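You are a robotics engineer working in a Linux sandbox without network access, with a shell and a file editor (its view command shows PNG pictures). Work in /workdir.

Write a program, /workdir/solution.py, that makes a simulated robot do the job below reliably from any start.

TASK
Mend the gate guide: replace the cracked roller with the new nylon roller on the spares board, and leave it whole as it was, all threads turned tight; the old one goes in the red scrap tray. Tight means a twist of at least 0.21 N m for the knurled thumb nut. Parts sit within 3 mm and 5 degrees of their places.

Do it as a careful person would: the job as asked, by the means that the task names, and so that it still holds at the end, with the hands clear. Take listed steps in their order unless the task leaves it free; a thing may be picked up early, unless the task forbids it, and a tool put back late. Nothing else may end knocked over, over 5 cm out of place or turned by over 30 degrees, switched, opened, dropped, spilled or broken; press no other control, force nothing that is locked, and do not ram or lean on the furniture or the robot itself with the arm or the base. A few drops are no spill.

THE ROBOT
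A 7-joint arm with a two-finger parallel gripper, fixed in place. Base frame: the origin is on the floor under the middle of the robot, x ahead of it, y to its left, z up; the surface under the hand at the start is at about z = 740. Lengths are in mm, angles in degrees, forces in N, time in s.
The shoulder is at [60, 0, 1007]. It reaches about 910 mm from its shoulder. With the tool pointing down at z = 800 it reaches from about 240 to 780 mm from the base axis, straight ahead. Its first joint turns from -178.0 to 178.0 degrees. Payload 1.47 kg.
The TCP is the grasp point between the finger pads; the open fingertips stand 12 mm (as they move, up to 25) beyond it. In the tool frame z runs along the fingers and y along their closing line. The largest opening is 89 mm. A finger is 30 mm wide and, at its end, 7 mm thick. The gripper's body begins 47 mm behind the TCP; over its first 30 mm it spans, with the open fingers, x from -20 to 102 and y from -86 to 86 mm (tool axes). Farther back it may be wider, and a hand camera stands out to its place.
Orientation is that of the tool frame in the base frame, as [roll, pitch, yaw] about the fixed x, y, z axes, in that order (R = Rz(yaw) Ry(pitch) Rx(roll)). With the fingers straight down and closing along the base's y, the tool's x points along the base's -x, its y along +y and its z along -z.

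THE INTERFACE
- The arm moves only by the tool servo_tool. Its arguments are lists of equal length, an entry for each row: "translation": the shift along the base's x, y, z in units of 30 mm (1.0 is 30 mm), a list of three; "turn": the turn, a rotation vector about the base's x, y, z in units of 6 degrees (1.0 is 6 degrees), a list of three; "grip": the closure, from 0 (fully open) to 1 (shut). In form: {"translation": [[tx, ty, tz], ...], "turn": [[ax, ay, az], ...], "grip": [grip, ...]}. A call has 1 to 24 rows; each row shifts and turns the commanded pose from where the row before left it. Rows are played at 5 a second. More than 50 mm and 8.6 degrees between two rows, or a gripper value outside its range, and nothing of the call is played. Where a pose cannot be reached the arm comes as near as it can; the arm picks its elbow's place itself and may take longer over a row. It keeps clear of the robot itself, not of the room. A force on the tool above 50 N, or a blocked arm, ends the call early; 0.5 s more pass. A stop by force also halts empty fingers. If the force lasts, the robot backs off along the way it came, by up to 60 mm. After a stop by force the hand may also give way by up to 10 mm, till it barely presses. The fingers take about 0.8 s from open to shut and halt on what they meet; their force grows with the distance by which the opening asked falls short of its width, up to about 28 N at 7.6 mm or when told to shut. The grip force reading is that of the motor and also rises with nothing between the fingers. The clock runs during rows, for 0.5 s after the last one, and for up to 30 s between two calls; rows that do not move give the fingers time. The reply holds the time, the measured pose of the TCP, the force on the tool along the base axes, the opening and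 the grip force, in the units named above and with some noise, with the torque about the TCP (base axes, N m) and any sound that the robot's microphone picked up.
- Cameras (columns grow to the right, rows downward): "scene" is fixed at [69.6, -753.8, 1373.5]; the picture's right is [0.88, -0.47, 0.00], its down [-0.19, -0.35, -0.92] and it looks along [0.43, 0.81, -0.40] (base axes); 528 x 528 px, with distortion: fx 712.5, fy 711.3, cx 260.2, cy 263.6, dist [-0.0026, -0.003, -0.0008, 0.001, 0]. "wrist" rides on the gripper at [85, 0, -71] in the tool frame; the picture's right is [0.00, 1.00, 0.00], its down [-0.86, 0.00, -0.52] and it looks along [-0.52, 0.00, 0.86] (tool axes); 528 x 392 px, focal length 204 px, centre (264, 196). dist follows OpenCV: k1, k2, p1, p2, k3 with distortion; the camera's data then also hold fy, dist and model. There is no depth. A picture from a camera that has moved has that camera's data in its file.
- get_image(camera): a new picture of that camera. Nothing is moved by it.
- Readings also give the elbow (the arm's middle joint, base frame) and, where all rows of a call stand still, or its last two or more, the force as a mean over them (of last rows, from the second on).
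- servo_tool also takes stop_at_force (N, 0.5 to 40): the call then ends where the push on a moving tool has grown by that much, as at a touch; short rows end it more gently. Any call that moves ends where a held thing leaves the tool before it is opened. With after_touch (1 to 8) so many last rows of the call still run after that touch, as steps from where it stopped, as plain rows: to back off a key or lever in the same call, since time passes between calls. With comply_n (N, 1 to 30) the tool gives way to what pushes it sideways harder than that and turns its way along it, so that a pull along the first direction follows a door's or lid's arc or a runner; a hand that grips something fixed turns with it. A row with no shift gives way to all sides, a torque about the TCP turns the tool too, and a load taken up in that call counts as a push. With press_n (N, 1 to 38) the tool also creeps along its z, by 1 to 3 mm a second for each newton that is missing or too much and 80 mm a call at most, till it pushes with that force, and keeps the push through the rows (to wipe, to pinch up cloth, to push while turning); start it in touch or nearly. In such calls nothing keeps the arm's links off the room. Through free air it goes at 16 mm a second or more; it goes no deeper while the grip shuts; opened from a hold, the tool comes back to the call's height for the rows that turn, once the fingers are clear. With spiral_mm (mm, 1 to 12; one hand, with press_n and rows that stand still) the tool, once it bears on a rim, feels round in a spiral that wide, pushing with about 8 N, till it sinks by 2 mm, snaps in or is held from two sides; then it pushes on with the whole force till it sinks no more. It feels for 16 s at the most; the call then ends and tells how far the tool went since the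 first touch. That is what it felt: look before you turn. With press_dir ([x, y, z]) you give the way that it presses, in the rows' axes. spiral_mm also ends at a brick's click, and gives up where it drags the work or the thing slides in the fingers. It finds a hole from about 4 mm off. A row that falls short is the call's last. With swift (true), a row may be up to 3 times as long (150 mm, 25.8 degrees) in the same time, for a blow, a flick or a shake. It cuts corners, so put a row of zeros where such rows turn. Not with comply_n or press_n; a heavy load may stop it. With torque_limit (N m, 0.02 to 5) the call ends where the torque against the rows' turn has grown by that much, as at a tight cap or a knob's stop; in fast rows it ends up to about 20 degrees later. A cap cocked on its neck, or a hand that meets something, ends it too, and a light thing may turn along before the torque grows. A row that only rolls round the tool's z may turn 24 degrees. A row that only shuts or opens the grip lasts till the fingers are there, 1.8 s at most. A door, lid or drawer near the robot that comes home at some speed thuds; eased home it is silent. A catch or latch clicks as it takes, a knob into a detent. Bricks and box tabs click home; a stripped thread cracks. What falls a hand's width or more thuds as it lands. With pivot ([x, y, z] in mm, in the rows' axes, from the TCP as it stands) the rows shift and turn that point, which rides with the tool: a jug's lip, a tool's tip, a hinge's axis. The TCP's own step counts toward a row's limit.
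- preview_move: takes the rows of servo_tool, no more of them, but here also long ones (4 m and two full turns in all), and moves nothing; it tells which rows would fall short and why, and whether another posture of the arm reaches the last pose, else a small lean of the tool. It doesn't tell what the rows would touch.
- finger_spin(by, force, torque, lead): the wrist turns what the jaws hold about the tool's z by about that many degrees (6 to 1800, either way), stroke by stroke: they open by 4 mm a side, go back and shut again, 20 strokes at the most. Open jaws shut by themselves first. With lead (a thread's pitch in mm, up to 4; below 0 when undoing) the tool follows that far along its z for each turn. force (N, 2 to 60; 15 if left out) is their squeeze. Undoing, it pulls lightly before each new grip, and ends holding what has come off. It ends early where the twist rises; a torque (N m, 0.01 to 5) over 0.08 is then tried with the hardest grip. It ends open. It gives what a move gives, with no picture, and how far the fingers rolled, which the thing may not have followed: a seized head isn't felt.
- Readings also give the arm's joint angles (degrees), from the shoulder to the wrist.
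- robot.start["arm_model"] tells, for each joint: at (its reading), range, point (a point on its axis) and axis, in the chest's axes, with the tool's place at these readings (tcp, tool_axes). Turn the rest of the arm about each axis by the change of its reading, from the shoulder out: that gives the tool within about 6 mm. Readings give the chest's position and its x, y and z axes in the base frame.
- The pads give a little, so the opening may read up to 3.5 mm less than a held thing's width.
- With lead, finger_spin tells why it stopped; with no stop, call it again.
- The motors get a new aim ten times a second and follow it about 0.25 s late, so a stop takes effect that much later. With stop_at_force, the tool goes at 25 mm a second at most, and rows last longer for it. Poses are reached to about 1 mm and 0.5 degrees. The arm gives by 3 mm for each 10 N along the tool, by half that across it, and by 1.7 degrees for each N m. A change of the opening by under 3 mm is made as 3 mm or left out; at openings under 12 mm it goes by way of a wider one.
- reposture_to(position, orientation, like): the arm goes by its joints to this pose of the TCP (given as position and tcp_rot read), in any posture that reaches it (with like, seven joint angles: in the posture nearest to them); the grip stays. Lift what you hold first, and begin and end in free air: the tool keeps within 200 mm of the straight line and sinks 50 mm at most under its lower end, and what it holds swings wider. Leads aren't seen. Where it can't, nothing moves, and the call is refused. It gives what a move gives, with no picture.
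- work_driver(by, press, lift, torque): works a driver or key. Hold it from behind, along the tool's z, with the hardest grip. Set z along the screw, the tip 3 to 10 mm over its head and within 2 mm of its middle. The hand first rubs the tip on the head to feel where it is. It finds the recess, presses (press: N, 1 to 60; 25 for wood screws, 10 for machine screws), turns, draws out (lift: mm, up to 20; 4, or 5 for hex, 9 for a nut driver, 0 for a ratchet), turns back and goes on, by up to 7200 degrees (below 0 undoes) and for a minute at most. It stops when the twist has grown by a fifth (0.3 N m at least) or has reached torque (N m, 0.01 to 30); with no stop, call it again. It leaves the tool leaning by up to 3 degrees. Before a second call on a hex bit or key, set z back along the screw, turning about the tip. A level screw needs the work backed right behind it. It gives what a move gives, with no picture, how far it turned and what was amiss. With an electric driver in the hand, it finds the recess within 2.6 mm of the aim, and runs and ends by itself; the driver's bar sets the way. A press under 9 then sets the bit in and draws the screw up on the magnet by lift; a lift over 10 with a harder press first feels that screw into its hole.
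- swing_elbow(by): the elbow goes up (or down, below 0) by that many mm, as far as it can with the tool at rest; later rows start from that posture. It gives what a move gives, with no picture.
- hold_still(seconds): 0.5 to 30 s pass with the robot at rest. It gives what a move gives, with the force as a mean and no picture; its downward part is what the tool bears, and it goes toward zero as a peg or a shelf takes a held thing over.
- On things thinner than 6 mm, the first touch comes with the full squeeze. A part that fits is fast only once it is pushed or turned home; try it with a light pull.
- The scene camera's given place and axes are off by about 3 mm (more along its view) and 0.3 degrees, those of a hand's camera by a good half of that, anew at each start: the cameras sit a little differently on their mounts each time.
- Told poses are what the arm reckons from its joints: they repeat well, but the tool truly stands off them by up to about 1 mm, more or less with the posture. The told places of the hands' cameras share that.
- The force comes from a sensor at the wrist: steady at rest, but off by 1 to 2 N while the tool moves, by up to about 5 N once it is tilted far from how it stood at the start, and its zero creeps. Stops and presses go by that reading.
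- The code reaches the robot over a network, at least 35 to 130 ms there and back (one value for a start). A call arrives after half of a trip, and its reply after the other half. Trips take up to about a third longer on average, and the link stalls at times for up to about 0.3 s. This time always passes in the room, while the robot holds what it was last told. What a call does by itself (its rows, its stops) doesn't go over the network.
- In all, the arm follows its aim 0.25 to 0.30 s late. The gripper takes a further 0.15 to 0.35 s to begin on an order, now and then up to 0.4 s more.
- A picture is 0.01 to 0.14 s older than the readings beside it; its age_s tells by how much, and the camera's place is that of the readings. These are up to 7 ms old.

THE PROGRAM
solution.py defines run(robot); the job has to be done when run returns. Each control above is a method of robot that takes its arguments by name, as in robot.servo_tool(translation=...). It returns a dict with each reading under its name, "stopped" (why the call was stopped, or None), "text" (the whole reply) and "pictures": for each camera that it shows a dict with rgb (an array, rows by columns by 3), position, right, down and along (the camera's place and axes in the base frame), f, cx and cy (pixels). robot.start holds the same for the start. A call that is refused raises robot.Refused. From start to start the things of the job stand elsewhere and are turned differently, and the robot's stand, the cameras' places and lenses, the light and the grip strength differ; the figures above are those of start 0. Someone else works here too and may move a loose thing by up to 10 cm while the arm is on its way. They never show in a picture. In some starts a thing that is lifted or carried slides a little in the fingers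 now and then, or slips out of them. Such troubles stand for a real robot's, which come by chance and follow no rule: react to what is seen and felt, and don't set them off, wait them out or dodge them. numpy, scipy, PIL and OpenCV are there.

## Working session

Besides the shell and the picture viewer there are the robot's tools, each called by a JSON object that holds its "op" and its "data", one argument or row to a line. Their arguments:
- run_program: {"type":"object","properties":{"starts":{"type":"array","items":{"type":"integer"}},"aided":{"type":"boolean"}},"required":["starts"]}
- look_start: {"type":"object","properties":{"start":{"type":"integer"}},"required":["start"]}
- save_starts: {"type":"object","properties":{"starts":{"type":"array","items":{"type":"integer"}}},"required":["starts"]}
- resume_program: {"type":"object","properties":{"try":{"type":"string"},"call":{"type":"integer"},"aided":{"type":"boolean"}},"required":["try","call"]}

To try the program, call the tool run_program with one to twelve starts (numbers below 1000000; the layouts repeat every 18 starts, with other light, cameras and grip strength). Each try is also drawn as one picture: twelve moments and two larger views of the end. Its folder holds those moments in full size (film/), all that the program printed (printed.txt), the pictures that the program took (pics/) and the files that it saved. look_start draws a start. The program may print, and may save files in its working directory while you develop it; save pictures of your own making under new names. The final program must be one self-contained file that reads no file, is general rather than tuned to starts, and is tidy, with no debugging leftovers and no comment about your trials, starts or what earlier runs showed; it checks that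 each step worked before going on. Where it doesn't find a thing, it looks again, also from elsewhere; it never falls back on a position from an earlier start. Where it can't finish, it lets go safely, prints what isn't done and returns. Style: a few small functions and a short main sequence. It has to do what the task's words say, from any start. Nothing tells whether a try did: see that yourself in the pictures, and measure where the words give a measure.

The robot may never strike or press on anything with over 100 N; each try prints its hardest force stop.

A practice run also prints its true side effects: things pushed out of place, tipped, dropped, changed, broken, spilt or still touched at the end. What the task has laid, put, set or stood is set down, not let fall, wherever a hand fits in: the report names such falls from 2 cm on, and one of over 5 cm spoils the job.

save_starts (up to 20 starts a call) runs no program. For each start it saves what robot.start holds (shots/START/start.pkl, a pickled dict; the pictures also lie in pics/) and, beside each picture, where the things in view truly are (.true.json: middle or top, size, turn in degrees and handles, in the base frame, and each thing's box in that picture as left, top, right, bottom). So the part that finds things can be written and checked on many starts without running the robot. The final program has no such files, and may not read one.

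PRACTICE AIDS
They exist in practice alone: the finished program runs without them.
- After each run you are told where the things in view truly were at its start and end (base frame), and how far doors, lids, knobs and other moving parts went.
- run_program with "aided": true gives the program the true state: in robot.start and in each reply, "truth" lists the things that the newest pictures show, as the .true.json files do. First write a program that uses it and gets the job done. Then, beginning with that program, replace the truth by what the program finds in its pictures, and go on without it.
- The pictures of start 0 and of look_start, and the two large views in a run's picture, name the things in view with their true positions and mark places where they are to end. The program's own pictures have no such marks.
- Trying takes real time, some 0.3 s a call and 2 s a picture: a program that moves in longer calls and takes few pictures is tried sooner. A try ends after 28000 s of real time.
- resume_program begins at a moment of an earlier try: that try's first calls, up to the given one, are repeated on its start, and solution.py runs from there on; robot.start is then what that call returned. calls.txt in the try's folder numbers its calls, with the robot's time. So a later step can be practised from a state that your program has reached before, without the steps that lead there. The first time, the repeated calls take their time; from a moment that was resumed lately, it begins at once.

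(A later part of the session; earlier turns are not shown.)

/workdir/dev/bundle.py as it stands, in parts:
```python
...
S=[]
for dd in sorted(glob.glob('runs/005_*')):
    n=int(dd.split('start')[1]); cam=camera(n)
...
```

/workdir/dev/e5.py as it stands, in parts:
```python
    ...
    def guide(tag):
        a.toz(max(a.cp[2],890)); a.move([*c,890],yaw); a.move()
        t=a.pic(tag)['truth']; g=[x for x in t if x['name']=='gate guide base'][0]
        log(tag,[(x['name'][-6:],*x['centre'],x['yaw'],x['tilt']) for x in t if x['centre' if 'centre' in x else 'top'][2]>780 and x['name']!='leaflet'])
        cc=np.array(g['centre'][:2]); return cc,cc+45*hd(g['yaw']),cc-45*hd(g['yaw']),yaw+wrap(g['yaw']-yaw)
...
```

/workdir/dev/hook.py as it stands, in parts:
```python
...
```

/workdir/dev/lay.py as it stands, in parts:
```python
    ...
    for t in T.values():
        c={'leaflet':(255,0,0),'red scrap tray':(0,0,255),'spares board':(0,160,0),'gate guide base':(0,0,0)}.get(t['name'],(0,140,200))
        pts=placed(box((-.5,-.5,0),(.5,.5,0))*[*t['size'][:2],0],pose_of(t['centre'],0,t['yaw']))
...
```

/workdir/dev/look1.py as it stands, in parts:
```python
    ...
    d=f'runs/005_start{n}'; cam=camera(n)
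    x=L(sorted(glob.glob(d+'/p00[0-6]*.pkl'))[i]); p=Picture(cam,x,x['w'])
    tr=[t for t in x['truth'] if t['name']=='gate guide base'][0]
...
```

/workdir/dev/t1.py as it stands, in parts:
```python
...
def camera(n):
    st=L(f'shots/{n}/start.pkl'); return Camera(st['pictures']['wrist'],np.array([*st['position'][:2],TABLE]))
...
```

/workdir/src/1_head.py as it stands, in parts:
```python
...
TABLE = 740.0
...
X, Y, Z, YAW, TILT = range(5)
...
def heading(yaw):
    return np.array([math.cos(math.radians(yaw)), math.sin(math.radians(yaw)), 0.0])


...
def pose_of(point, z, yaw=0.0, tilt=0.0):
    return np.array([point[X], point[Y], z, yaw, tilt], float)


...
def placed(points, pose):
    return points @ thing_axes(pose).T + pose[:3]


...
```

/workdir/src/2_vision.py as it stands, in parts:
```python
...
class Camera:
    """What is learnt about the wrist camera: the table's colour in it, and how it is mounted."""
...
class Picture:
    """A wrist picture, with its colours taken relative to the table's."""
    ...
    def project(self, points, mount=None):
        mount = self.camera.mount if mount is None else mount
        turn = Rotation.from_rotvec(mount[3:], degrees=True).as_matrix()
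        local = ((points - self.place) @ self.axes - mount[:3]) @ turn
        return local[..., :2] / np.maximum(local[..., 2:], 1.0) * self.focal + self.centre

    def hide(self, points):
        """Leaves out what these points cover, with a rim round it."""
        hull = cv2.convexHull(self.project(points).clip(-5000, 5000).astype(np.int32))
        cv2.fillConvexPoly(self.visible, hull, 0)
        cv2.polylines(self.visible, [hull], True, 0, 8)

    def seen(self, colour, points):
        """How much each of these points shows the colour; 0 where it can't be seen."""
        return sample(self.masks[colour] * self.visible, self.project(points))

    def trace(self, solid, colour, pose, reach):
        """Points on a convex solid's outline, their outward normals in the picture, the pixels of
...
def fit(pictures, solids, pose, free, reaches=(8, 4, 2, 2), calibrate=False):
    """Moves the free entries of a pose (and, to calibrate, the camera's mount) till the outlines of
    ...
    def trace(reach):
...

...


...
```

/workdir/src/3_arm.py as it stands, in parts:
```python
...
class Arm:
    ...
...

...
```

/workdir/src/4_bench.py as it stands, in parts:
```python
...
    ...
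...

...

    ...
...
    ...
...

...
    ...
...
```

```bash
        profile = sum(sample(self.edges[colour], lines + k * along) for k in (-1, 0, 1)) / 3
        drop, offsets = profile[:, :-4] - profile[:, 4:], offsets[2:-2]
        best = np.argmax(drop[:, 1:-1], axis=1) + 1
        before, peak, after = (drop[np.arange(len(drop)), best + k] for k in (-1, 0, 1))
        off = offsets[best] + 0.25 * (after - before) / np.maximum(2 * peak - before - after, 1e-6)
        off[(peak < 0.035) | (peak < np.maximum(before, after))] = np.nan
        return points[clear], normals[clear], (at + normals * off[:, None])[clear], off[clear]


def fit(pictures, solids, pose, free, reaches=(8, 4, 2, 2), calibrate=False):
    """Moves the free entries of a pose (and, to calibrate, the camera's mount) till the outlines of
    the solids (points, colour) lie on edges. Gives the pose and the share of the outline that does."""
    camera, pose, free = pictures[0].camera, np.array(pose, float), list(free)
    likely = np.array([1.7, 1.7, 3.0, 0.2, 0.2, 0.2])

    def trace(reach):
        return [(picture, *picture.trace(*solid, pose, reach)) for picture in pictures for solid in solids]

    def misses(values, traces):
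        trial = pose.copy()
        trial[free] = values[:len(free)]
        mount = values[len(free):] if calibrate else None
        rows = [np.nan_to_num(((picture.project(placed(points, trial), mount) - edges) * normals).sum(axis=1))
                for picture, points, normals, edges, _ in traces]
        rows.append(0.02 * (trial - pose))
        return np.concatenate(rows + ([np.tile(0.15 * mount / likely, 20)] if calibrate else []))

    for reach in reaches:
        values = least_squares(misses, np.r_[pose[free], camera.mount if calibrate else []], args=(trace(reach),),
                               loss="cauchy", f_scale=reach / 4, max_nfev=8).x
        pose[free] = values[:len(free)]
        if calibrate:
            camera.mount = values[len(free):]
    off = np.concatenate([traced[-1] for traced in trace(3)])
    return pose, np.nan_to_num(np.exp(-0.5 * off ** 2)).sum() / max(len(off), 20 * len(pictures))


def fit_thing(pictures, thing, pose, free, reaches=(8, 4, 2, 2)):
    return fit(pictures, [(thing.outline, thing.colour)], pose, free, reaches)


def patches(pictures, thing, middle, half, heights, least):
    """Poses, best first, at which all the pictures show a patch of the thing's colour and size."""
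    x, y, _ = grid((0, 0), 4 * int(thing.length / 8 + 7), 0).transpose(2, 0, 1)
    guesses, scores = list(itertools.product(heights, [0] if thing.round else range(0, 180, 6))), []
    for height, group in itertools.groupby(guesses, key=lambda guess: guess[0]):
        points = grid(middle, half, height)
        colour = np.min([picture.seen(thing.colour, points) for picture in pictures], axis=0)
        for u, v, _ in (heading(yaw) for _, yaw in group):
            out = (np.hypot(x, y) - thing.width / 2 if thing.round else
                   np.maximum(np.abs(x * u + y * v) - thing.length / 2, np.abs(y * u - x * v) - thing.width / 2))
            inside, around = out < 0, (out > min(thing.width / 5, 10)) & (out < 24)
            scores.append(cv2.filter2D(colour, -1, inside / inside.sum() - around / around.sum()))
    score, which, found = np.max(scores, axis=0), np.argmax(scores, axis=0), []
    while score.max() > least and len(found) < 4:
        cell = np.unravel_index(score.argmax(), score.shape)
        found.append(pose_of(points[cell], *guesses[which[cell]]))
        score[np.linalg.norm(points - points[cell], axis=2) < max(30, thing.length / 2)] = 0
    return found


def recognise(pictures, part, guesses):
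    """The pose near one of the guesses, standing or fallen, that fits the pictures; or None."""
    turns = [(0, 0)] if not part.round else [(0, 0)] + [(yaw, 90) for yaw in range(0, 180, 30)]
    if part.collar:
        turns += [(0, 180)] + [(yaw, tilt) for yaw, tilt in itertools.product(range(0, 360, 30), (40, 90))
                               if tilt == 40 or yaw >= 180]
    best, best_quality = None, 0.45
    for guess, (yaw, tilt) in itertools.product(guesses, turns):
        free = (X, Y, Z) if part.round and tilt % 180 == 0 else (X, Y, Z, YAW)
        pose, quality = fit_thing(pictures, part, pose_of(guess, guess[Z], guess[YAW] + yaw, tilt), free)
        if quality > best_quality and pose[Z] - part.depth(pose) > TABLE - 3:
            best, best_quality = pose, quality
    return best


def find_placard(picture, guide):
    """The middle and the turn of the leaning placard, from its lower edge behind the guide; or None."""
    points = grid(guide, 600, TABLE)
    white = (picture.seen("white", points) > 0.5) & ((points - guide[:3]) @ heading(bearing(guide)) > -40)
    white = ndimage.binary_opening(ndimage.binary_fill_holes(white), iterations=8)
    if not white.any():
        return None
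    labels = ndimage.label(white)[0]
    nearest = labels[white][np.linalg.norm(points[white] - guide[:3], axis=1).argmin()]
    hull = cv2.approxPolyDP(cv2.convexHull(points[labels == nearest][:, :2].astype(np.float32)), 6, True)[:, 0]
    sides = [(a, b) for a, b in zip(hull, np.roll(hull, -1, axis=0)) if gap(a, b) > 200]
    if not sides:
        return None
    a, b = min(sides, key=lambda side: gap(sum(side) / 2, guide))
    yaw = math.degrees(math.atan2(*(b - a)[::-1])) + 90
    return shifted(pose_of((a + b) / 2, TABLE + 132, yaw, 27), 67 * heading(yaw))
EOF
cat > src/3_arm.py <<'EOF'


# ---------------------------------------------------------------- the arm

class Arm:
    """Moves the hand on from the pose that it measures, and keeps track of the part that it holds."""

    def __init__(self, robot):
        self.robot, self.held = robot, None
        self.offset, self.slant = None, None        # the part's middle in the tool frame; its tilt plus the lean
        self.note(robot.start)
        self.asked = self.opening

    def note(self, reply):
        """Takes in a reply; gives why the call was stopped, or an empty text."""
        self.joints, self.opening = reply["joint angles"], reply["gripper_width"]
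        self.axes = Rotation.from_euler("xyz", reply["tcp_rot"], degrees=True).as_matrix()
        position, (x, y, z) = reply["position"], self.axes.T
        yaw = bearing(position) + wrap(math.degrees(math.atan2(y[X], -y[Y])) - bearing(position))
        if abs(yaw - bearing(position) + self.joints[6]) > 270:
            yaw -= math.copysign(360, self.joints[6])
        self.pose = pose_of(position, position[Z], yaw, math.degrees(math.atan2(x[Z], -z[Z])))
        if self.held:
            self.held.pose = self.carried(self.pose)
            if abs(self.opening - self.held.width) > 4:
                self.held = None
                raise Mishap("the fingers don't hold it")
        return reply["stopped"] or ""

    def carried(self, pose):
        """The held part's pose with the hand at this pose."""
        return np.r_[pose[:3] + tool_axes(pose) @ self.offset, pose[YAW], self.slant - pose[TILT]]

    def rows(self, poses):
        turns = Rotation.from_matrix([self.axes] + [tool_axes(pose) for pose in poses])
        return {"translation": (np.diff([self.pose, *poses], axis=0)[:, :3] / 30).tolist(),
                "turn": ((turns[1:] * turns[:-1].inv()).as_rotvec(degrees=True) / 6).tolist(),
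                "grip": [float(np.clip(1 - self.asked / FULL_OPENING, 0, 1))] * len(poses)}

    def can_reach(self, pose):
        return "fall short" not in self.robot.preview_move(**self.rows(np.linspace(self.pose, pose, 13)[1:]))["text"]

    def follow(self, path, speed, **options):
        """Goes through the poses in straight lines; tells whether the stop force, if any, was met."""
        poses = []
        for start, end in zip([self.pose, *path], path):
            count = max(np.linalg.norm((end - start)[:3]) * 5 / speed, np.linalg.norm((end - start)[3:]) / 8, 1)
            poses += list(np.linspace(start, end, math.ceil(count - 1e-6) + 1)[1:])
        rows = self.rows(poses)
        for first in range(0, len(poses), 24):
            stopped = self.note(self.robot.servo_tool(**{k: v[first:first + 24] for k, v in rows.items()}, **options))
            if stopped and not (options and "force on the tool changed" in stopped):
                raise Mishap(f"the arm was stopped: {stopped}")
            if stopped:
                return True
        return False

    def settle(self, pose):
        """Goes to a pose close by, and works off what the joints' friction leaves of the way."""
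        for _ in range(4):
            self.follow([pose, pose], 40)
            if gap(self.pose, pose) < 0.3 and abs(self.pose[Z] - pose[Z]) < 0.6:
                return

    def feel(self, pose, force, speed=15):
        """Goes to a pose slowly; tells whether it touched something on the way."""
        return self.follow([pose], speed, stop_at_force=force)

    def open(self, opening):
        self.held, self.asked = None, opening
        self.note(self.robot.servo_tool(translation=[[0, 0, 0]], turn=[[0, 0, 0]], grip=[1 - opening / FULL_OPENING]))

    def grip(self, part, tilt=0.0):
        self.open(0)
        self.hold(part, tilt)

    def hold(self, part, tilt=0.0):
        """Takes it that the shut fingers have the part, if the opening agrees."""
        if abs(self.opening - part.width) > 3:
            raise Mishap(f"the fingers shut to {self.opening} mm")
        self.offset = (part.pose[:3] - self.pose[:3]) @ self.axes * [1, 0, 1]
        self.held, self.asked, self.slant = part, 0, tilt + self.pose[TILT]

    def spin(self, turn, torque):
        """Screws the nut between the fingers down (turn 1) or up (-1); gives why that stopped."""
        self.held = None
        stopped = self.note(self.robot.finger_spin(by=1800 * turn, lead=PITCH * turn, force=25, torque=torque))
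        self.asked = self.opening
        return stopped

    def straighten(self):
        """Brings the elbow back over the line from the shoulder to the hand, if the arm can."""
        turn = Rotation.from_matrix(self.axes).as_euler("xyz", degrees=True).tolist()
        like = [bearing(self.pose), -15, 0, 110, 0, 85, bearing(self.pose) - self.pose[YAW]]
        try:
            self.note(self.robot.reposture_to(position=self.pose[:3].tolist(), orientation=turn, like=like))
        except self.robot.Refused:
            print("the arm keeps its posture")

    def picture(self, camera):
        self.note(self.robot.hold_still(seconds=0.5))
        return Picture(camera, self.robot.get_image(camera="wrist")["pictures"]["wrist"], self.opening)
EOF
cat > src/4_bench.py <<'EOF'


# ---------------------------------------------------------------- the bench

def make_roller(name, colour, along):
    return Thing(name, colour, (40, 40), cylinder(39.5, 38.5), (along, 46), finger_room=18)


def make_spacer(along):
    return Thing("spacer", "brass", (24, 12), cylinder(23, 9), (along, 72))


def make_nut(along):
    outline = np.vstack([cylinder(28.5, 7.1), cylinder(17, 0) - 10 * UP])
    return Thing("thumb nut", "brass", (30, 10), outline, (along, 98), collar=6, finger_room=4)


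class Bench:
    """Knows where the things are, looks for them, and takes the hand about among them."""

    def __init__(self, robot):
        self.arm, self.camera = Arm(robot), Camera(robot.start)
        self.guide = Thing("guide", "grey", (190, 100, 12), block(187.4, 98.5, 0) + 4.5 * UP)
        self.tray = Thing("tray", "red", (150, 130, 35))
        self.tray.body = self.tray.body[(np.abs(self.tray.body[:, :2]) > (68, 58)).any(axis=1)]
        self.placard = Thing("placard", "white", (0, 440, 297))
        self.bridge = Thing("bridge", "grey", (136, 32, 8), block(135.4, 32.3, 0) + 3.4 * UP, (0, 83))
        self.nuts = [make_nut(45), make_nut(-45)]
        self.old, self.spacer = make_roller("cracked roller", "olive", 45), make_spacer(45)
        self.new = make_roller("new roller", "white", 45)
        self.sound = [make_roller("sound roller", "white", -45), make_spacer(-45)]
        studs = [Thing("stud", "grey", (12, 86), seat=(along, 55)) for along in (45, -45)]
        self.things = [self.bridge, *self.nuts, self.old, self.spacer, *self.sound, *studs]
        for part in self.things:
            part.mounted = True
        self.things += [self.guide, self.tray, self.placard, self.new]
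        self.spots = None                               # points on the table, with the free room round each

    def seat_of(self, part):
        along, height = part.seat
        return pose_of(self.guide.pose[:3] + along * heading(self.guide.pose[YAW]), TABLE + height, self.guide.pose[YAW])

    def set_guide(self, pose):
        self.guide.pose = pose
        for part in self.things:
            if part.mounted:
                part.pose = self.seat_of(part)

    def others(self, *but):
        return [thing for thing in self.things if thing.pose is not None and thing not in but]

    def obstacles(self, *but):
        return np.vstack([np.zeros((0, 3))] + [placed(thing.body, thing.pose) for thing in self.others(*but)])

    def go(self, goal, opening=FULL_OPENING):
        """Takes the hand over whatever is in the way to a pose, or as low over it as is clear.
        A held part is carried low, so that it would not fall far."""
        arm, part = self.arm, self.arm.held
        width = part.width if part else max(opening, arm.opening)
        between = np.array([(-15, -width / 2, -47), (15, width / 2, fingertip(min(opening, arm.opening)))])
        if part:
            local = (placed(np.vstack([part.body, [-part.foot * UP]]), part.pose) - arm.pose[:3]) @ arm.axes
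            between = np.array([local.min(axis=0), local.max(axis=0)])
        boxes, points = np.vstack([hand_boxes(width), [between]]), self.obstacles(part)
        steps = max(gap(goal, arm.pose) / 10, np.linalg.norm((goal - arm.pose)[3:]) / 4, 1)
        path = np.linspace(arm.pose, goal, 2 * math.ceil(steps / 2) + 1)
        clear = np.array([max(over_table(pose, boxes) + 22, over_things(pose, boxes, points, 10)) for pose in path])
        end = pose_of(goal, max(goal[Z], clear[-1]), *goal[3:])
        path[:, Z] = np.maximum(ndimage.maximum_filter1d(clear, 5), TABLE if part else path[:, Z])
        if path[0, Z] > arm.pose[Z] + 2:
            arm.follow([path[0]], 40 if part else 100)
        arm.asked = 0 if part else opening
        arm.follow([*path[2::2], end], 110 if part else 200)

    def picture(self, *hidden):
        picture = self.arm.picture(self.camera)
        for thing in hidden:
            picture.hide(placed(thing.outline, thing.pose))
        return picture

    def overview(self, point, height, *hidden):
        """A picture straight down, from as nearly over the point as the arm reaches."""
        yaw = bearing(point)
        self.go(pose_of(SHOULDER + np.clip(gap(point, SHOULDER) - 40, 380, 680) * heading(yaw), height, yaw, 30))
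        return self.picture(*hidden)

    def survey(self):
        """Finds the guide, the camera's true mount, the cracked roller, the placard and the free table."""
        self.arm.follow([pose_of(self.arm.pose, max(SURVEY, self.arm.pose[Z]), *self.arm.pose[3:])], 150)
        whole = [(self.guide.outline, "grey")] + [(part.outline + (part.seat[0], 0, part.seat[1] - 6), part.colour)
                                                  for part in (*self.nuts, self.bridge)]
        self.find_guide(whole)
        above = self.overview(self.guide.pose, SURVEY)
        self.placard.pose = find_placard(above, self.guide.pose)
        pictures = []
        for turn in (-135, -45, 45, 135):
            self.go(pose_of(self.guide.pose, CLOSE_LOOK + 25, bearing(self.guide.pose) + turn))
            pictures.append(self.picture())
        pose, quality = fit(pictures, whole, self.guide.pose, (X, Y, YAW), (10, 6, 3, 2, 2), calibrate=True)
        if quality < 0.5:
            raise Mishap("the guide doesn't show clearly")
        self.set_guide(fit(pictures, whole[1:3], pose, (X, Y, YAW), (2, 2))[0])
        self.map_table([above, *pictures])
        self.tell_rollers_apart(pictures)
        studs = self.guide.pose
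        self.look_at_guide()
        if gap(studs, self.guide.pose) < 2.5:           # from now on the plate's outline stands for the studs
            self.guide.outline = (placed(self.guide.outline, self.guide.pose) - studs[:3]) @ thing_axes(studs)
            self.set_guide(studs)

    def find_guide(self, whole):
        start = bearing(self.arm.pose)
        for turn in (0, 40, 80, -40, -80):
            point = SHOULDER + 520 * heading(np.clip(start + turn, -150, 150))
            picture = self.overview(point, SURVEY)
            for guess in patches([picture], self.guide, point, 560, [TABLE + 6], 0.4):
                guess[YAW] = bearing(guess) + wrap(guess[YAW] - bearing(guess), 180)
                pose, quality = fit([picture], whole[:3], guess, (X, Y, YAW))
                brass = [picture.seen("brass", placed(nut, pose)).mean() for nut, _ in whole[1:3]]
                if quality > 0.4 and max(brass) > 0.25:
                    return self.set_guide(pose)
        raise Mishap("the guide isn't to be seen")

    def map_table(self, pictures):
        points = grid(self.guide.pose, 400, TABLE)
        wood = np.max([picture.seen("wood", points) for picture in pictures], axis=0) > 0.5
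        room = 4 * ndimage.distance_transform_edt(np.pad(ndimage.binary_closing(wood, iterations=2), 1))[1:-1, 1:-1]
        self.spots = np.column_stack([points[::4, ::4].reshape(-1, 3), room[::4, ::4].ravel()])

    def tell_rollers_apart(self, pictures):
        """The cracked roller is the discoloured one."""
        for picture in pictures:
            for part in (self.bridge, *self.nuts):
                picture.hide(placed(part.body, part.pose))
        old, sound = (sum((picture.seen("olive", points) - picture.seen("white", points)).mean() for picture in pictures)
                      for points in (placed(part.body * 0.8, part.pose) for part in (self.old, self.sound[0])))
        if abs(old - sound) < 0.1:
            raise Mishap("it doesn't show which roller is cracked")
        if old < sound:
            for part in (self.old, self.new, self.spacer, *self.sound):
                part.seat = (-part.seat[0], part.seat[1])
            self.set_guide(self.guide.pose)

    def look_at_guide(self):
        """Measures the guide's place anew, as it is loose and shifts while it is worked on."""
        for _ in range(TRIES):
            if max(abs(self.arm.joints[2]), abs(self.arm.joints[4])) > 70:
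                self.go(pose_of(SHOULDER + 400 * heading(bearing(self.guide.pose)), SURVEY, self.guide.pose[YAW]))
                self.arm.straighten()
            self.go(pose_of(self.guide.pose, CLOSE_LOOK, self.guide.pose[YAW]))
            picture = self.picture()
            pose, quality = fit_thing([picture], self.guide, self.guide.pose, (X, Y, YAW), (10, 5, 2, 2))
            if quality > 0.45:
                near = gap(pose, self.guide.pose) < 8
                self.set_guide(pose)
                if near:
                    return picture
                continue
            picture = self.overview(self.guide.pose, SURVEY)
            for guess in patches([picture], self.guide, self.guide.pose, 280, [TABLE + 6], 0.4)[:1]:
                guess[YAW] = self.guide.pose[YAW] + wrap(guess[YAW] - self.guide.pose[YAW], 180)
                self.set_guide(fit_thing([picture], self.guide, guess, (X, Y, YAW))[0])
        raise Mishap("the guide isn't to be seen")

    def rise_of(self, part):
        """How far above its seat a part shows on its stud; None if it doesn't show there."""
        picture = self.look_at_guide()
        seat = self.seat_of(part)
        pose, quality = max((fit_thing([picture], part, shifted(seat, rise * UP), (Z,), (4, 2, 2)) for rise in (0, 4, 8)),
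                            key=lambda result: result[1])
        return pose[Z] - seat[Z] if quality > 0.35 else None

    def find_tray(self):
        start = self.guide.pose if self.tray.pose is None else self.tray.pose
        for aside in (0, 250, -250):
            point = start[:3] + aside * heading(bearing(start) + 90)
            picture = self.overview(point, SURVEY)
            for guess in patches([picture], self.tray, point, 480, [TABLE + 17.5], 0.5):
                pose, quality = max((fit_thing([picture], self.tray, guess + (0, 0, 0, turn, 0), (X, Y, YAW))
                                     for turn in (0, 90)), key=lambda result: result[1])
                if quality > 0.35:
                    self.tray.pose = pose
                    return
        raise Mishap("the scrap tray isn't to be seen")

    def find(self, part):
        """Finds a loose part: where it was last, or else by looking over the bench."""
        last, part.pose = part.pose, None
        hidden = [thing for thing in self.others(self.tray) if thing is not self.guide or part is self.bridge]
        if last is not None and self.examine(part, last, hidden):
            return
        middle, out = self.guide.pose[:3], bearing(self.guide.pose)
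        places = [(0, 0, 0), (-150, 0, 100), (-100, 280, 100), (-100, -280, 100), (100, 280, 0), (100, -280, 0),
                  (-100, 520, 0), (-100, -520, 0)]
        for ahead, aside, lower in places:
            point = middle + ahead * heading(out) + aside * heading(out + 90)
            picture = self.overview(point, SURVEY - lower, *hidden)
            for guess in patches([picture], part, point, 520, [TABLE + part.foot + 5], 0.2)[:2]:
                if self.examine(part, guess, hidden):
                    return
        raise Mishap("it isn't to be seen")

    def examine(self, part, near, hidden):
        """Looks for a part from two sides of a place, and notes its pose if it is there."""
        point, out = pose_of(near, TABLE + 25)[:3], bearing(near)
        for lean, turn, back in itertools.product((15, 30, 45, 55), (0, 45, -45), (105, 150)):
            views = [hand_pose(point, (10, side, back), out + turn, lean) for side in (-45, 45)]
            boxes, points = hand_boxes(FULL_OPENING), self.obstacles()
            if all(reachable(view) and over_things(view, boxes, points, 12) < view[Z] + 20 for view in views):
                break
        else:
            return False
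        pictures = []
        for view in views:
            self.go(view)
            pictures.append(self.picture(*hidden))
        heights = TABLE + part.foot + np.array([0, 12, 26, 45, 66, 90])
        part.pose = recognise(pictures, part, patches(pictures, part, point, 160, heights, 0.15)[:2])
        return part.pose is not None
EOF
cat > src/5_job.py <<'EOF'


# ---------------------------------------------------------------- handling

def grasp_pose(part, yaw, lean, tilt):
    """The hand's pose with the pads on the part's middle, as deep as there is room under them."""
    along = -np.clip(lean / 2.5, -9, 9) if tilt % 180 == 0 else 0
    pose = hand_pose(part.pose, (along, 0, fingertip(part.width) - 8), yaw, lean)
    lowest = part.pose[Z] - part.depth(part.pose) + (part.finger_room if tilt == 0 else 2)
    pose[Z] = over_table(pose, hand_boxes(part.width)[:4]) - TABLE + lowest
    return pose


def plan_grasp(bench, part):
    """The best clear grasp (pose, opening, the part's tilt along the hand's heading). For a fallen
    part that is the one from which leaning the hand brings it nearest to upright."""
    yaw, tilt = part.pose[3:]
    if part.round and tilt % 180 == 0:
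        ways = [(bench.guide.pose[YAW] + turn, tilt) for turn in range(0, 360, 15)]
    else:
        ways = [(yaw, tilt), (yaw + 180, -tilt)]
    if tilt:
        ways += [(yaw, tilt - math.copysign(360 if part.collar else 180, tilt)) for yaw, tilt in ways]

    def cost(choice):
        spare, (yaw, tilt), lean = choice
        left = 0 if part is bench.old else tilt + lean - np.clip(tilt + lean, LEAN_BACK, LEAN_OUT)
        wanted = bearing(part.pose) if lean else bench.guide.pose[YAW]
        return 3 * abs(left) + abs(lean) + 0.1 * abs(wrap(yaw - wanted)) - 3 * spare

    points = bench.obstacles(part)
    for spare, (yaw, tilt), lean in sorted(itertools.product((20, 9), ways, range(LEAN_BACK, LEAN_OUT, 7)), key=cost):
        pose, boxes = grasp_pose(part, yaw, lean, tilt), hand_boxes(part.width + spare)
        if reachable(pose) and reachable(shifted(pose, 50 * UP)) and over_table(pose, boxes[4:]) < pose[Z] - 4:
            clear = over_things(pose, boxes, points, 3)
            if clear < pose[Z] + 2 and bench.arm.can_reach(pose):
                return pose, part.width + spare, tilt
    raise Mishap("there is no room to take hold of it")


def pick_up(bench, part, grasp):
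    """Hovers over a loose part, measures it again from close by, and grips it."""
    arm, (pose, opening, tilt) = bench.arm, grasp
    bench.go(pose, opening)
    seen, quality = fit_thing([bench.picture()], part, part.pose, (X, Y) if part.round else (X, Y, YAW), (4, 2, 2))
    if quality < 0.3 or gap(seen, part.pose) > 5:
        raise Mishap("it has moved")
    pose, part.pose = pose + seen - part.pose, seen
    arm.settle(pose_of(pose, arm.pose[Z], *pose[3:]))
    if arm.feel(pose, 5, 25) and arm.pose[Z] > pose[Z] + 2:
        raise Mishap("something is in the fingers' way")
    arm.grip(part, tilt)


def free_spot(bench):
    """The hand's pose for standing the held part on free table in front of the guide."""
    arm, part, guide = bench.arm, bench.arm.held, bench.guide.pose
    lean, points, boxes = np.clip(arm.slant, LEAN_BACK, LEAN_OUT), bench.obstacles(part), hand_boxes(part.width + 20)
    again = LEAN_BACK if abs(arm.slant - lean) > 45 else 0
    spots, front = bench.spots[bench.spots[:, 3] > 55], guide[:3] - 130 * heading(bearing(guide))
    costs = [gap(spot, front) + 0.3 * gap(spot, part.pose) - 0.7 * min(spot[3], 100) for spot in spots]
    for spot in spots[np.argsort(costs)]:
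        turns = [bearing(spot) + turn for turn in (0, 30, -30, 60, -60)]
        for yaw in turns if abs(lean) > 5 else [guide[YAW], *turns]:
            rest = pose_of(spot, TABLE, yaw, arm.slant - lean)
            rest[Z] += part.depth(rest)
            rim = placed(part.outline, rest)
            room = bench.spots[np.linalg.norm(bench.spots[:, None, :2] - rim[:4, :2], axis=2).argmin(axis=0), 3]
            if room.min() < 35 or np.linalg.norm(points[:, None, :2] - placed(part.body[::7], rest)[:, :2], axis=2).min() < 42:
                continue
            poses = [hand_pose(rest, arm.offset, yaw, tilt) for tilt in (lean, again)]
            if all(reachable(pose) and over_things(pose, boxes, points, 8) < pose[Z] for pose in poses):
                if arm.can_reach(poses[0]):
                    return poses[0]
    raise Mishap("there is no free place for it")


def set_down(bench, pose):
    """Lowers the held part till it or the hand bears, and lets go."""
    arm, part = bench.arm, bench.arm.held
    bench.go(pose)
    low = pose_of(pose, max(pose[Z] - 8, over_table(pose, hand_boxes(part.width)) - 2), *pose[3:])
    if arm.feel(low, 2.5) and arm.pose[Z] > pose[Z] + 4:
        arm.feel(low, 4)
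    if arm.pose[Z] > max(pose[Z], low[Z]) + 16:
        raise Mishap("something is under it")
    part.pose[Z] = pose[Z] + part.pose[Z] - arm.pose[Z]
    arm.open(part.width + 16)


def let_go(bench):
    """Frees the hand after a mishap: a part is put down, never dropped."""
    arm = bench.arm
    if arm.held:
        arm.held.mounted = False
        set_down(bench, free_spot(bench))
    elif arm.opening < 45:
        arm.open(min(arm.opening + 14, FULL_OPENING))


# ---------------------------------------------------------------- the steps of the job

def reach_round(bench, part, rise=0.0):
    """Brings the open fingers round a part on its stud."""
    part.pose = shifted(bench.seat_of(part), rise * UP)
    pose = grasp_pose(part, part.pose[YAW], 0, 0)
    bench.go(pose, part.width + 18)
    bench.arm.settle(pose_of(pose, bench.arm.pose[Z], pose[YAW]))
    if bench.arm.feel(pose, 5, 25) and bench.arm.pose[Z] > pose[Z] + 2:
        raise Mishap("something is in the fingers' way")
    bench.arm.settle(pose)


def nut_rise(bench, nut):
    rise = bench.rise_of(nut)
    if rise is None:
        nut.mounted = False
        raise Mishap("it isn't on its stud")
    return max(rise, 0.0)


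def unscrew(bench, nut):
    for _ in range(12):
        reach_round(bench, nut, nut_rise(bench, nut))
        if "still held" in bench.arm.spin(-1, 0.6):
            nut.pose = shifted(bench.seat_of(nut), (NUT_RISE + 2) * UP)
            nut.pose[:2] = bench.arm.pose[:2]
            return bench.arm.hold(nut)
    raise Mishap("it doesn't come off")


def tighten(bench, nut):
    """Turns a nut till the twist is reached with the nut down on the bridge."""
    for _ in range(8):
        tight = "rose to the torque" in bench.arm.spin(1, TIGHT)
        rise = nut_rise(bench, nut)
        if tight and rise < 2:
            return
        reach_round(bench, nut, rise)
    raise Mishap("it doesn't get tight")


def take(bench, part):
    """Ends with the part in the hand, off its stud."""
    arm = bench.arm
    if not part.mounted:
        bench.find(part)
        return pick_up(bench, part, plan_grasp(bench, part))
    if part in bench.nuts:
        unscrew(bench, part)
    else:
        bench.look_at_guide()
        reach_round(bench, part)
        part.mounted = False
        arm.grip(part)
        part.mounted = True
    arm.follow([shifted(arm.pose, (STUD_TIP + 2 + part.foot - part.pose[Z]) * UP)], 25)
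    part.mounted = False


def lay_aside(bench, part):
    take(bench, part)
    set_down(bench, free_spot(bench))


def scrap(bench, part):
    for _ in range(TRIES):
        bench.find_tray()
        if not part.mounted:
            bench.find(part)
            inside = (part.pose[:3] - bench.tray.pose[:3]) @ thing_axes(bench.tray.pose)
            if (np.abs(inside) < (62, 52, 15)).all():
                return
        take(bench, part)
        arm, middle = bench.arm, bench.tray.pose
        rest = pose_of(middle, TABLE + 4 + part.depth(part.pose))
        poses = [hand_pose(rest, arm.offset, yaw, arm.pose[TILT] + lean)
                 for lean in (0, 10, 20, 30) for yaw in (arm.pose[YAW], bearing(rest))]
        set_down(bench, next((pose for pose in poses if reachable(shifted(pose, 50 * UP))), poses[-1]))
    raise Mishap("it doesn't stay in the tray")


def slide_on(bench, part):
    """Lowers the held part over its stud. Where it catches, it tries again a little to each side."""
    arm, seat = bench.arm, bench.seat_of(part)
    rise, slack = (NUT_RISE, 2.0) if part in bench.nuts else (0.0, 6.0)
    home = hand_pose(shifted(seat, rise * UP), arm.offset, seat[YAW], arm.slant)
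    bench.go(home)
    height = min(arm.pose[Z], home[Z] + STUD_TIP + 4 + part.foot - seat[Z] - rise)
    for radius, angle in [(0, 0)] + [(1.2, a) for a in range(0, 360, 60)] + [(2.2, a) for a in range(15, 360, 45)]:
        aim = shifted(home, radius * heading(seat[YAW] + angle))
        arm.settle(pose_of(aim, height, *aim[3:]))
        if not arm.feel(shifted(aim, -6 * UP), 4):
            raise Mishap("it met no seat")
        if arm.pose[Z] < home[Z] + slack:
            part.mounted = True
            return
        height = arm.pose[Z] + 3
        arm.follow([shifted(arm.pose, 3 * UP)], 25)
    raise Mishap("it doesn't go onto its stud")


def stand_ready(bench, part):
    """Finds a part, and stands it upright in easy reach if it isn't; gives the grasp for it."""
    for _ in range(TRIES):
        bench.find(part)
        grasp = plan_grasp(bench, part)
        if grasp[0][TILT] == 0 and grasp[2] == 0:
            return grasp
        pick_up(bench, part, grasp)
        set_down(bench, free_spot(bench))
    raise Mishap("it doesn't stand upright")


def put_on(bench, part):
    if not part.mounted:
        grasp = stand_ready(bench, part)
        bench.look_at_guide()
        pick_up(bench, part, grasp)
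        slide_on(bench, part)
    elif part in bench.nuts:
        reach_round(bench, part, nut_rise(bench, part))
    if part in bench.nuts:
        return tighten(bench, part)
    bench.arm.open(part.width + 16)
    rise = bench.rise_of(part)
    if rise is None or abs(rise) > 3:
        part.mounted = False
        raise Mishap("it doesn't show on its seat")


def attempt(bench, what, step, *arguments):
    """Does a step, again after each mishap; tells whether it got done."""
    for _ in range(TRIES):
        try:
            let_go(bench)
            step(bench, *arguments)
            return True
        except (Mishap, bench.arm.robot.Refused) as mishap:
            print(f"{what}: {mishap}")
    return False


def withdraw(bench):
    pose = bench.arm.pose
    bench.go(pose_of(SHOULDER + 400 * heading(bearing(pose)), SURVEY, pose[YAW]))


def run(robot):
    bench = Bench(robot)
    steps = [("find the guide", Bench.survey), ("find the scrap tray", Bench.find_tray),
             ("find the new roller", Bench.find, bench.new)]
    steps += [(f"take off the {part.name}", lay_aside, part) for part in (*bench.nuts, bench.bridge, bench.spacer)]
    steps += [("put the cracked roller in the scrap tray", scrap, bench.old)]
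    steps += [(f"put on the {part.name}", put_on, part) for part in (bench.new, bench.spacer, bench.bridge, *bench.nuts)]
    while steps and attempt(bench, *steps[0]):
        steps.pop(0)
    attempt(bench, "take the hand away", withdraw)
    print("Not done: " + "; ".join(step[0] for step in steps) if steps else "The gate guide is mended.")
EOF
cat > dev/hook.py <<'EOF'


# ======== development hooks ========
import pickle as _pk, time as _time, builtins as _bi, traceback as _tb
np.set_printoptions(precision=2, suppress=True, linewidth=220)
_LOG = open('log.txt', 'w'); _S = {'t': 0, 'n': 0, 'truth': None, 'bench': None}
def log(*a): _bi.print('%6.1f' % _S['t'], *a, file=_LOG, flush=True)
def print(*a): log('PRINT', *a); _bi.print('%.0f' % _S['t'], *a)
class _Robot:
    def __init__(s, r): s.r = r; s.start = r.start; s.Refused = r.Refused; s.calls = 0; s.last = r.start
    def __getattr__(s, name):
        def call(**kw):
            rep = getattr(s.r, name)(**kw); s.calls += 1
            if rep.get('truth'): _S['truth'] = rep['truth']
            if name == 'get_image':
                p = dict(rep['pictures'][kw['camera']]); p['truth'] = rep.get('truth'); p['w'] = s.last['gripper_width']; p['tcp'] = s.last['position']
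                p['tag'] = _tb.extract_stack()[-4].name if _tb.extract_stack()[-4].name != 'w' else _tb.extract_stack()[-5].name
                p['mount'] = _S['bench'].camera.mount; p['wood'] = _S['bench'].camera.wood
                p['things'] = [(t.name, None if t.pose is None else t.pose.copy(), t.mounted) for t in _S['bench'].things]
                _pk.dump(p, open('p%03d.pkl' % _S['n'], 'wb')); log('   pic', _S['n'], p['tag'], 'call', s.calls); _S['n'] += 1
            elif name == 'preview_move':
                if 'fall short' in rep['text']: log('   preview', rep['text'][:200])
            else:
                _S['t'] = rep['time']; s.last = rep
                if name != 'hold_still':
                    log('     #%d' % s.calls, name[:6], len(kw.get('grip', [])), kw.get('stop_at_force', ''), rep['position'], rep['tcp_rot'], 'F', rep['wrist_force'], 'Mz', rep['moment'][2], 'w', rep['gripper_width'],
                        'j', [round(rep['joint angles'][k]) for k in (2, 4, 6)], rep.get('fingers rolled', ''), (rep['stopped'] or '')[:90])
            return rep
        return call
def _short(v):
    if isinstance(v, Thing): return v.name + ('' if v.pose is None else str(v.pose))
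    if isinstance(v, (Bench, Arm, Picture)): return ''
    if isinstance(v, (list, tuple)): return '(' + ' '.join(_short(x) for x in v[:4]) + ')'
    if isinstance(v, np.ndarray) and v.size > 8: return '..'
    return '%.2f' % v if isinstance(v, float) else str(v)
def _truth(v):
    if not isinstance(v, Thing) or v.pose is None or not _S['truth']: return ''
    key = {'new roller': 'nylon roller', 'guide': 'gate guide base', 'tray': 'red scrap', 'placard': 'leaflet'}.get(v.name, v.name)
    T = [t for t in _S['truth'] if key in t['name'] and 'centre' in t]
    if not T: return 'TRUTH none'
    t = min(T, key=lambda t: gap(t['centre'], v.pose)); return 'TRUTH %s %s %s' % (t['centre'], t['yaw'], t['tilt'])
def _wrap(owner, name, before=True):
    f = owner[name] if isinstance(owner, dict) else getattr(owner, name)
    def w(*a, **k):
        if before: log('>', name, *[_short(x) for x in a[:2]])
        t0 = _time.process_time(); r = f(*a, **k)
        log('<', name, *[_short(x) for x in a[1:2]], '=', _short(r), *[_truth(x) for x in a[1:2]], 'cpu %.1f' % (_time.process_time() - t0)); return r
    if isinstance(owner, dict): owner[name] = w
    else: setattr(owner, name, w)
_fit = fit
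def fit(pictures, solids, pose, free, *a, **k):
    r = _fit(pictures, solids, pose, free, *a, **k)
    if _tb.extract_stack()[-3].name != 'recognise': log('    fit', solids[0][1], len(solids), 'from', np.array(pose), 'by', r[0] - pose, 'q %.2f' % r[1], pictures[0].camera.mount if k else '')
    elif r[1] > 0.4: log('      hyp', r[0], 'q %.2f' % r[1])
    return r
for _n in ('lay_aside', 'scrap', 'put_on', 'slide_on', 'pick_up', 'set_down', 'unscrew', 'tighten'): _wrap(globals(), _n)
for _n in ('plan_grasp', 'free_spot', 'patches', 'find_placard'): _wrap(globals(), _n, False)
for _n in ('find', 'rise_of', 'find_tray', 'survey'): _wrap(Bench, _n)
_init = Bench.__init__
def _init2(self, robot): _init(self, robot); _S['bench'] = self
Bench.__init__ = _init2
_run = run
def run(robot):
    _run(_Robot(robot))
EOF
cat > dev/build.sh <<'EOF'
#!/bin/sh
# usage: build.sh [extra dev files]; no argument gives the final program
cd /workdir && cat src/[1-9]_*.py "$@" > solution.py && python3 -m py_compile solution.py && rm -rf __pycache__ && wc -l solution.py
EOF
chmod +x dev/build.sh; dev/build.sh dev/hook.py; python3 -c "import scipy,cv2,numpy;print(scipy.__version__,cv2.__version__,numpy.__version__)"; python3 -m pyflakes solution.py 2>&1 | head
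```

```text
996 solution.py
1.16.1 4.12.0 2.3.5
python3.13: No module named pyflakes
```

```bash
cd /workdir && cat > dev/lib.py <<'EOF'
import pickle,glob,time,sys
exec(''.join(open(f).read() for f in sorted(glob.glob('/workdir/src/[1-9]_*.py'))))
np.set_printoptions(precision=2,suppress=True,linewidth=220)
L=lambda f:pickle.load(open(f,'rb'))
class FR:
    def __init__(s,n): s.start=L(f'/workdir/shots/{n}/start.pkl')
def overlay(pic,data,items,S=4,pad=15):
    im=cv2.resize(data['rgb'],None,fx=S,fy=S,interpolation=cv2.INTER_CUBIC)[:,:,::-1].copy(); allp=[]
    for solid,col,pose in items:
        pts,n,e,off=pic.trace(solid,col,pose,3); at=pic.project(placed(pts,pose)); allp.append(pic.project(placed(solid,pose)))
        for a,b in zip(at,e):
            cv2.circle(im,tuple(((a+.5)*S).astype(int)),1,(0,255,0),-1)
            if np.isfinite(b[0]): cv2.circle(im,tuple(((b+.5)*S).astype(int)),1,(0,0,255),-1)
    if not allp: return im
    allp=np.vstack(allp); lo=np.maximum((allp.min(0)-pad)*S,0).astype(int); hi=((allp.max(0)+pad)*S).astype(int)
    return im[lo[1]:hi[1],lo[0]:hi[0]]
def tile(ims,cols,out='/tmp/o.png'):
    h=max(i.shape[0] for i in ims); w=max(i.shape[1] for i in ims)
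    rows=(len(ims)+cols-1)//cols; o=np.zeros((rows*h,cols*w,3),np.uint8)
    for k,i in enumerate(ims): o[k//cols*h:k//cols*h+i.shape[0],k%cols*w:k%cols*w+i.shape[1]]=i
    cv2.imwrite(out,o)
def saved(f):
    x=L(f); cam=Camera.__new__(Camera); cam.mount=x['mount']; cam.wood=x['wood']; return Picture(cam,x,x['w']),x
EOF
cat > dev/t2.py <<'EOF'
exec(open('dev/lib.py').read())
for d in sorted(glob.glob('runs/005_*')):
    n=int(d.split('start')[1]); b=Bench(FR(n)); t0=time.time()
    D=[L(f) for f in sorted(glob.glob(d+'/p00[0-6]*.pkl'))]; P=[Picture(b.camera,x,x['w']) for x in D]
    T=lambda s:[t for t in D[0]['truth'] if t['name']==s]
    b.overview=lambda *a:P[0]
    b.arm.pose=pose_of(D[0]['tcp'],1000)
    whole = [(b.guide.outline, "grey")] + [(part.outline + (part.seat[0], 0, part.seat[1] - 6), part.colour) for part in (*b.nuts, b.bridge)]
    b.find_guide(whole); g=b.guide.pose
    print(n,'guide',g-pose_of(T('gate guide base')[0]['centre'],746),fit(P[:1],whole[:3],g,(0,1,3))[1],[P[0].seen("brass", placed(nut, g)).mean().round(2) for nut, _ in whole[1:3]])
    b.placard.pose=find_placard(P[0],g); print('   placard',b.placard.pose,[(t['centre'],t['yaw']) for t in T('leaflet')])
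    pose,q=fit(P[1:6],whole,g,(0,1,3),(10,6,3,2,2),calibrate=True); b.set_guide(pose); print('   cal q %.2f'%q,b.camera.mount)
    b.map_table(P); print('   spots',(b.spots[:,3]>55).sum(),end=' ')
    b.tell_rollers_apart(P[2:6]); print('old',b.old.pose[:2],T('cracked roller')[0]['centre'],[sum((p.seen("olive", pts) - p.seen("white", pts)).mean() for p in P[2:6]).round(2) for pts in (placed(part.body * 0.8, part.pose) for part in (b.old, b.sound[0]))])
    b.find_tray(); print('   tray',b.tray.pose,[(t['centre'],t['yaw']) for t in T('red scrap tray')],fit_thing(P[:1],b.tray,b.tray.pose,(0,1,3))[1])
    for t in b.others(b.tray,b.guide): P[0].hide(placed(t.outline,t.pose))
    print('   new',[c[:2] for c in patches(P[:1],b.new,g,520,[TABLE+25],.2)],[t['centre'] for t in T('nylon roller') if t['centre'][2]<780],'t %.1f'%(time.time()-t0))
EOF
python3 dev/t2.py
```

```text
1 guide [ 2.55 -0.88  0.   51.03  0.  ] 0.6860448399864411 [np.float32(0.61), np.float32(0.46)]
   placard None []
   cal q 0.66 [-2.07  1.51 -0.87  0.06 -0.07 -0.03]
   spots 551 old [514.04 204.29] [514.0, 204.0, 786.0] [np.float32(0.65), np.float32(-0.47)]
   tray [693.33  18.67 757.5   71.51   0.  ] [([695.0, 15.0, 757.0], -109.0)] 0.5369212701791265
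   new [array([716.55, 526.12]), array([868.55, 186.12]), array([804.55, 122.12]), array([804.55, 342.12])] [[724.0, 530.0, 775.0]] t 0.8
10 guide [-0.75 -0.85  0.   83.35  0.  ] 0.7557403932796097 [np.float32(0.45), np.float32(0.48)]
   placard [770.25 366.15 872.     0.    27.  ] [([800.0, 360.0, 873.0], -90.0)]
   cal q 0.65 [-0.29 -1.4  -2.33 -0.06  0.14  0.11]
   spots 505 old [547.1  255.82] [547.0, 256.0, 786.0] [np.float32(0.48), np.float32(-0.3)]
   tray [587.2   80.85 757.5   69.68   0.  ] [([588.0, 83.0, 757.0], -110.0)] 0.6209441796552587
   new [array([575.25, 496.15]), array([895.25, -71.85]), array([1039.25,   28.15]), array([899.25,  68.15])] [[576.0, 495.0, 760.0]] t 0.8
11 guide [ -1.53  -3.91   0.   -54.26   0.  ] 0.688983979111647 [np.float32(0.61), np.float32(0.49)]
   placard [870.46 219.78 872.     0.59  27.  ] [([898.0, 218.0, 873.0], -89.0)]
   cal q 0.68 [-0.81 -1.64 -3.28 -0.15  0.06  0.06]
   spots 425 old [693.46 118.26] [694.0, 121.0, 786.0] [np.float32(0.36), np.float32(-0.27)]
   tray [689.8  -72.07 757.5   83.13   0.  ] [([692.0, -71.0, 757.0], -97.0)] 0.5539657003281456
   new [array([757.47, 449.09]), array([745.47, 421.09]), array([ 989.47, -266.91]), array([989.47, -82.91])] [[750.0, 433.0, 775.0]] t 0.8
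12 guide [2.53 0.62 0.   4.73 0.  ] 0.6619836720926445 [np.float32(0.52), np.float32(0.55)]
   placard [ 267.53 -724.38  872.    270.     27.  ] [([260.0, -750.0, 873.0], 180.0)]
   cal q 0.65 [ 0.06  2.01 -2.21 -0.21  0.16  0.1 ]
   spots 453 old [ 206.33 -467.89] [206.0, -469.0, 786.0] [np.float32(0.33), np.float32(-0.22)]
   tray [  -6.54 -554.28  757.5     8.35    0.  ] [([-8.0, -557.0, 757.0], -172.0)] 0.5244973204627018
   new [array([ 253.53, -589.38]), array([-130.47, -837.38]), array([ -42.47, -837.38]), array([ -98.47, -909.38])] [[254.0, -590.0, 760.0]] t 0.8
14 guide [-0.16  1.38  0.   25.99  0.  ] 0.7399332421914836 [np.float32(0.59), np.float32(0.53)]
   placard [ 731.21 -502.99  872.    -45.     27.  ] [([749.0, -523.0, 873.0], -135.0)]
   cal q 0.65 [ 0.23  0.24  0.68 -0.03  0.14  0.04]
   spots 400 old [ 498.27 -411.67] [499.0, -413.0, 786.0] [np.float32(0.38), np.float32(-0.27)]
   tray [ 406.86 -576.66  757.5    34.48    0.  ] [([407.0, -578.0, 757.0], -145.0)] 0.5156925541263166
   new [array([ 663.84, -207.62]), array([ 487.84, -911.62]), array([ 515.84, -875.62]), array([ 535.84, -851.62])] [[655.0, -218.0, 775.0]] t 0.9
15 guide [ 0.69  2.31  0.   82.56  0.  ] 0.828690894388104 [np.float32(0.54), np.float32(0.56)]
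   placard [873.69 265.31 872.     0.    27.  ] [([900.0, 260.0, 873.0], -90.0)]
   cal q 0.66 [ 0.8   0.58 -0.66 -0.18  0.29  0.12]
   spots 456 old [652.72 237.69] [652.0, 239.0, 786.0] [np.float32(0.46), np.float32(-0.29)]
   tray [658.19 -40.95 757.5  192.66   0.  ] [([664.0, -30.0, 757.0], -77.0)] 0.6914495692151972
   new [array([734.69, 585.31]), array([722.69, 557.31]), array([1042.69,  -90.69]), array([ 994.69, -114.69])] [[726.0, 565.0, 775.0]] t 0.8
2 guide [-0.04 -1.44  0.   93.2   0.  ] 0.787846483632128 [np.float32(0.53), np.float32(0.53)]
   placard [768.94 406.24 872.     1.43  27.  ] [([793.0, 437.0, 873.0], -89.0)]
   cal q 0.67 [-0.89  0.28  1.23  0.14 -0.03  0.01]
   spots 499 old [508.12 364.78] [508.0, 365.0, 786.0] [np.float32(0.44), np.float32(-0.31)]
   tray [592.75 156.25 757.5  102.13   0.  ] [([592.0, 160.0, 757.0], -78.0)] 0.6525910714982041
   new [array([609.96, 576.56]), array([893.96,  96.56]), array([197.96, 492.56]), array([185.96, 520.56])] [[611.0, 574.0, 760.0]] t 0.8
5 guide [   0.02   -1.06    0.   -116.11    0.  ] 0.7846275042199061 [np.float32(0.61), np.float32(0.51)]
   placard [ 254.71 -728.06  872.    -89.42   27.  ] [([248.0, -750.0, 873.0], -180.0)]
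   cal q 0.67 [ 1.27 -0.31  2.09 -0.1   0.06  0.02]
   spots 456 old [ 168.29 -527.83] [170.0, -526.0, 786.0] [np.float32(0.61), np.float32(-0.36)]
   tray [ -14.14 -527.51  757.5   171.01    0.  ] [([-14.0, -527.0, 757.0], 171.0)] 0.5192801312840558
   new [array([ 330.02, -583.06]), array([ -69.98, -843.06]), array([-221.98, -843.06]), array([-209.98, -879.06])] [[330.0, -583.0, 760.0]] t 1.1
8 guide [ -2.37  -0.66   0.   105.88   0.  ] 0.7181753789473986 [np.float32(0.56), np.float32(0.61)]
   placard [820.63 291.63 872.    -0.6   27.  ] [([849.0, 290.0, 873.0], -90.0)]
   cal q 0.66 [ 0.86 -1.75 -3.49 -0.14  0.05 -0.01]
   spots 528 old [589.72 203.06] [590.0, 203.0, 786.0] [np.float32(0.36), np.float32(-0.32)]
   tray [659.63  29.21 757.5   89.2    0.  ] [([661.0, 28.0, 757.0], -91.0)] 0.5144988190136809
   new [array([603.63, 498.34]), array([ 939.63, -129.66]), array([943.63, -13.66]), array([1043.63,  -77.66])] [[602.0, 484.0, 775.0]] t 0.8
9 guide [ 0.32  1.92  0.   85.    0.  ] 0.7559301427227402 [np.float32(0.49), np.float32(0.54)]
   placard [823.32 363.92 872.     0.    27.  ] [([850.0, 360.0, 873.0], -90.0)]
   cal q 0.66 [ 0.97 -0.31  1.32 -0.12  0.03 -0.03]
   spots 540 old [579.9  276.06] [580.0, 275.0, 786.0] [np.float32(0.46), np.float32(-0.28)]
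   tray [658.88  88.82 757.5   80.37   0.  ] [([659.0, 87.0, 757.0], -100.0)] 0.49317989002634194
   new [array([592.32, 693.92]), array([584.32, 661.92]), array([1048.32,   29.92]), array([944.32, -34.08])] [[590.0, 668.0, 775.0]] t 1.1
```

```bash
cd /workdir && python3 - <<'EOF'
import re
p='src/4_bench.py'; s=open(p).read()
s=s.replace('''            for guess in patches([picture], part, point, 520, [TABLE + part.foot + 5], 0.2)[:2]:
                if self.examine(part, guess, hidden):
                    return
''','''            for guess in patches([picture], part, point, 520, [TABLE + part.foot + 5], 0.2):
                if not self.by_the_wall(guess) and self.examine(part, guess, hidden):
                    return
''')
s=s.replace('''    def examine(self''','''    def by_the_wall(self, point):
        placard = self.placard.pose
        return placard is not None and (point - placard)[:3] @ heading(placard[YAW]) > 50

    def examine(self''')
s=s.replace('(0, 440, 297)','(0, 460, 297)')
open(p,'w').write(s)
EOF
dev/build.sh dev/hook.py
```

```text
1000 solution.py
```

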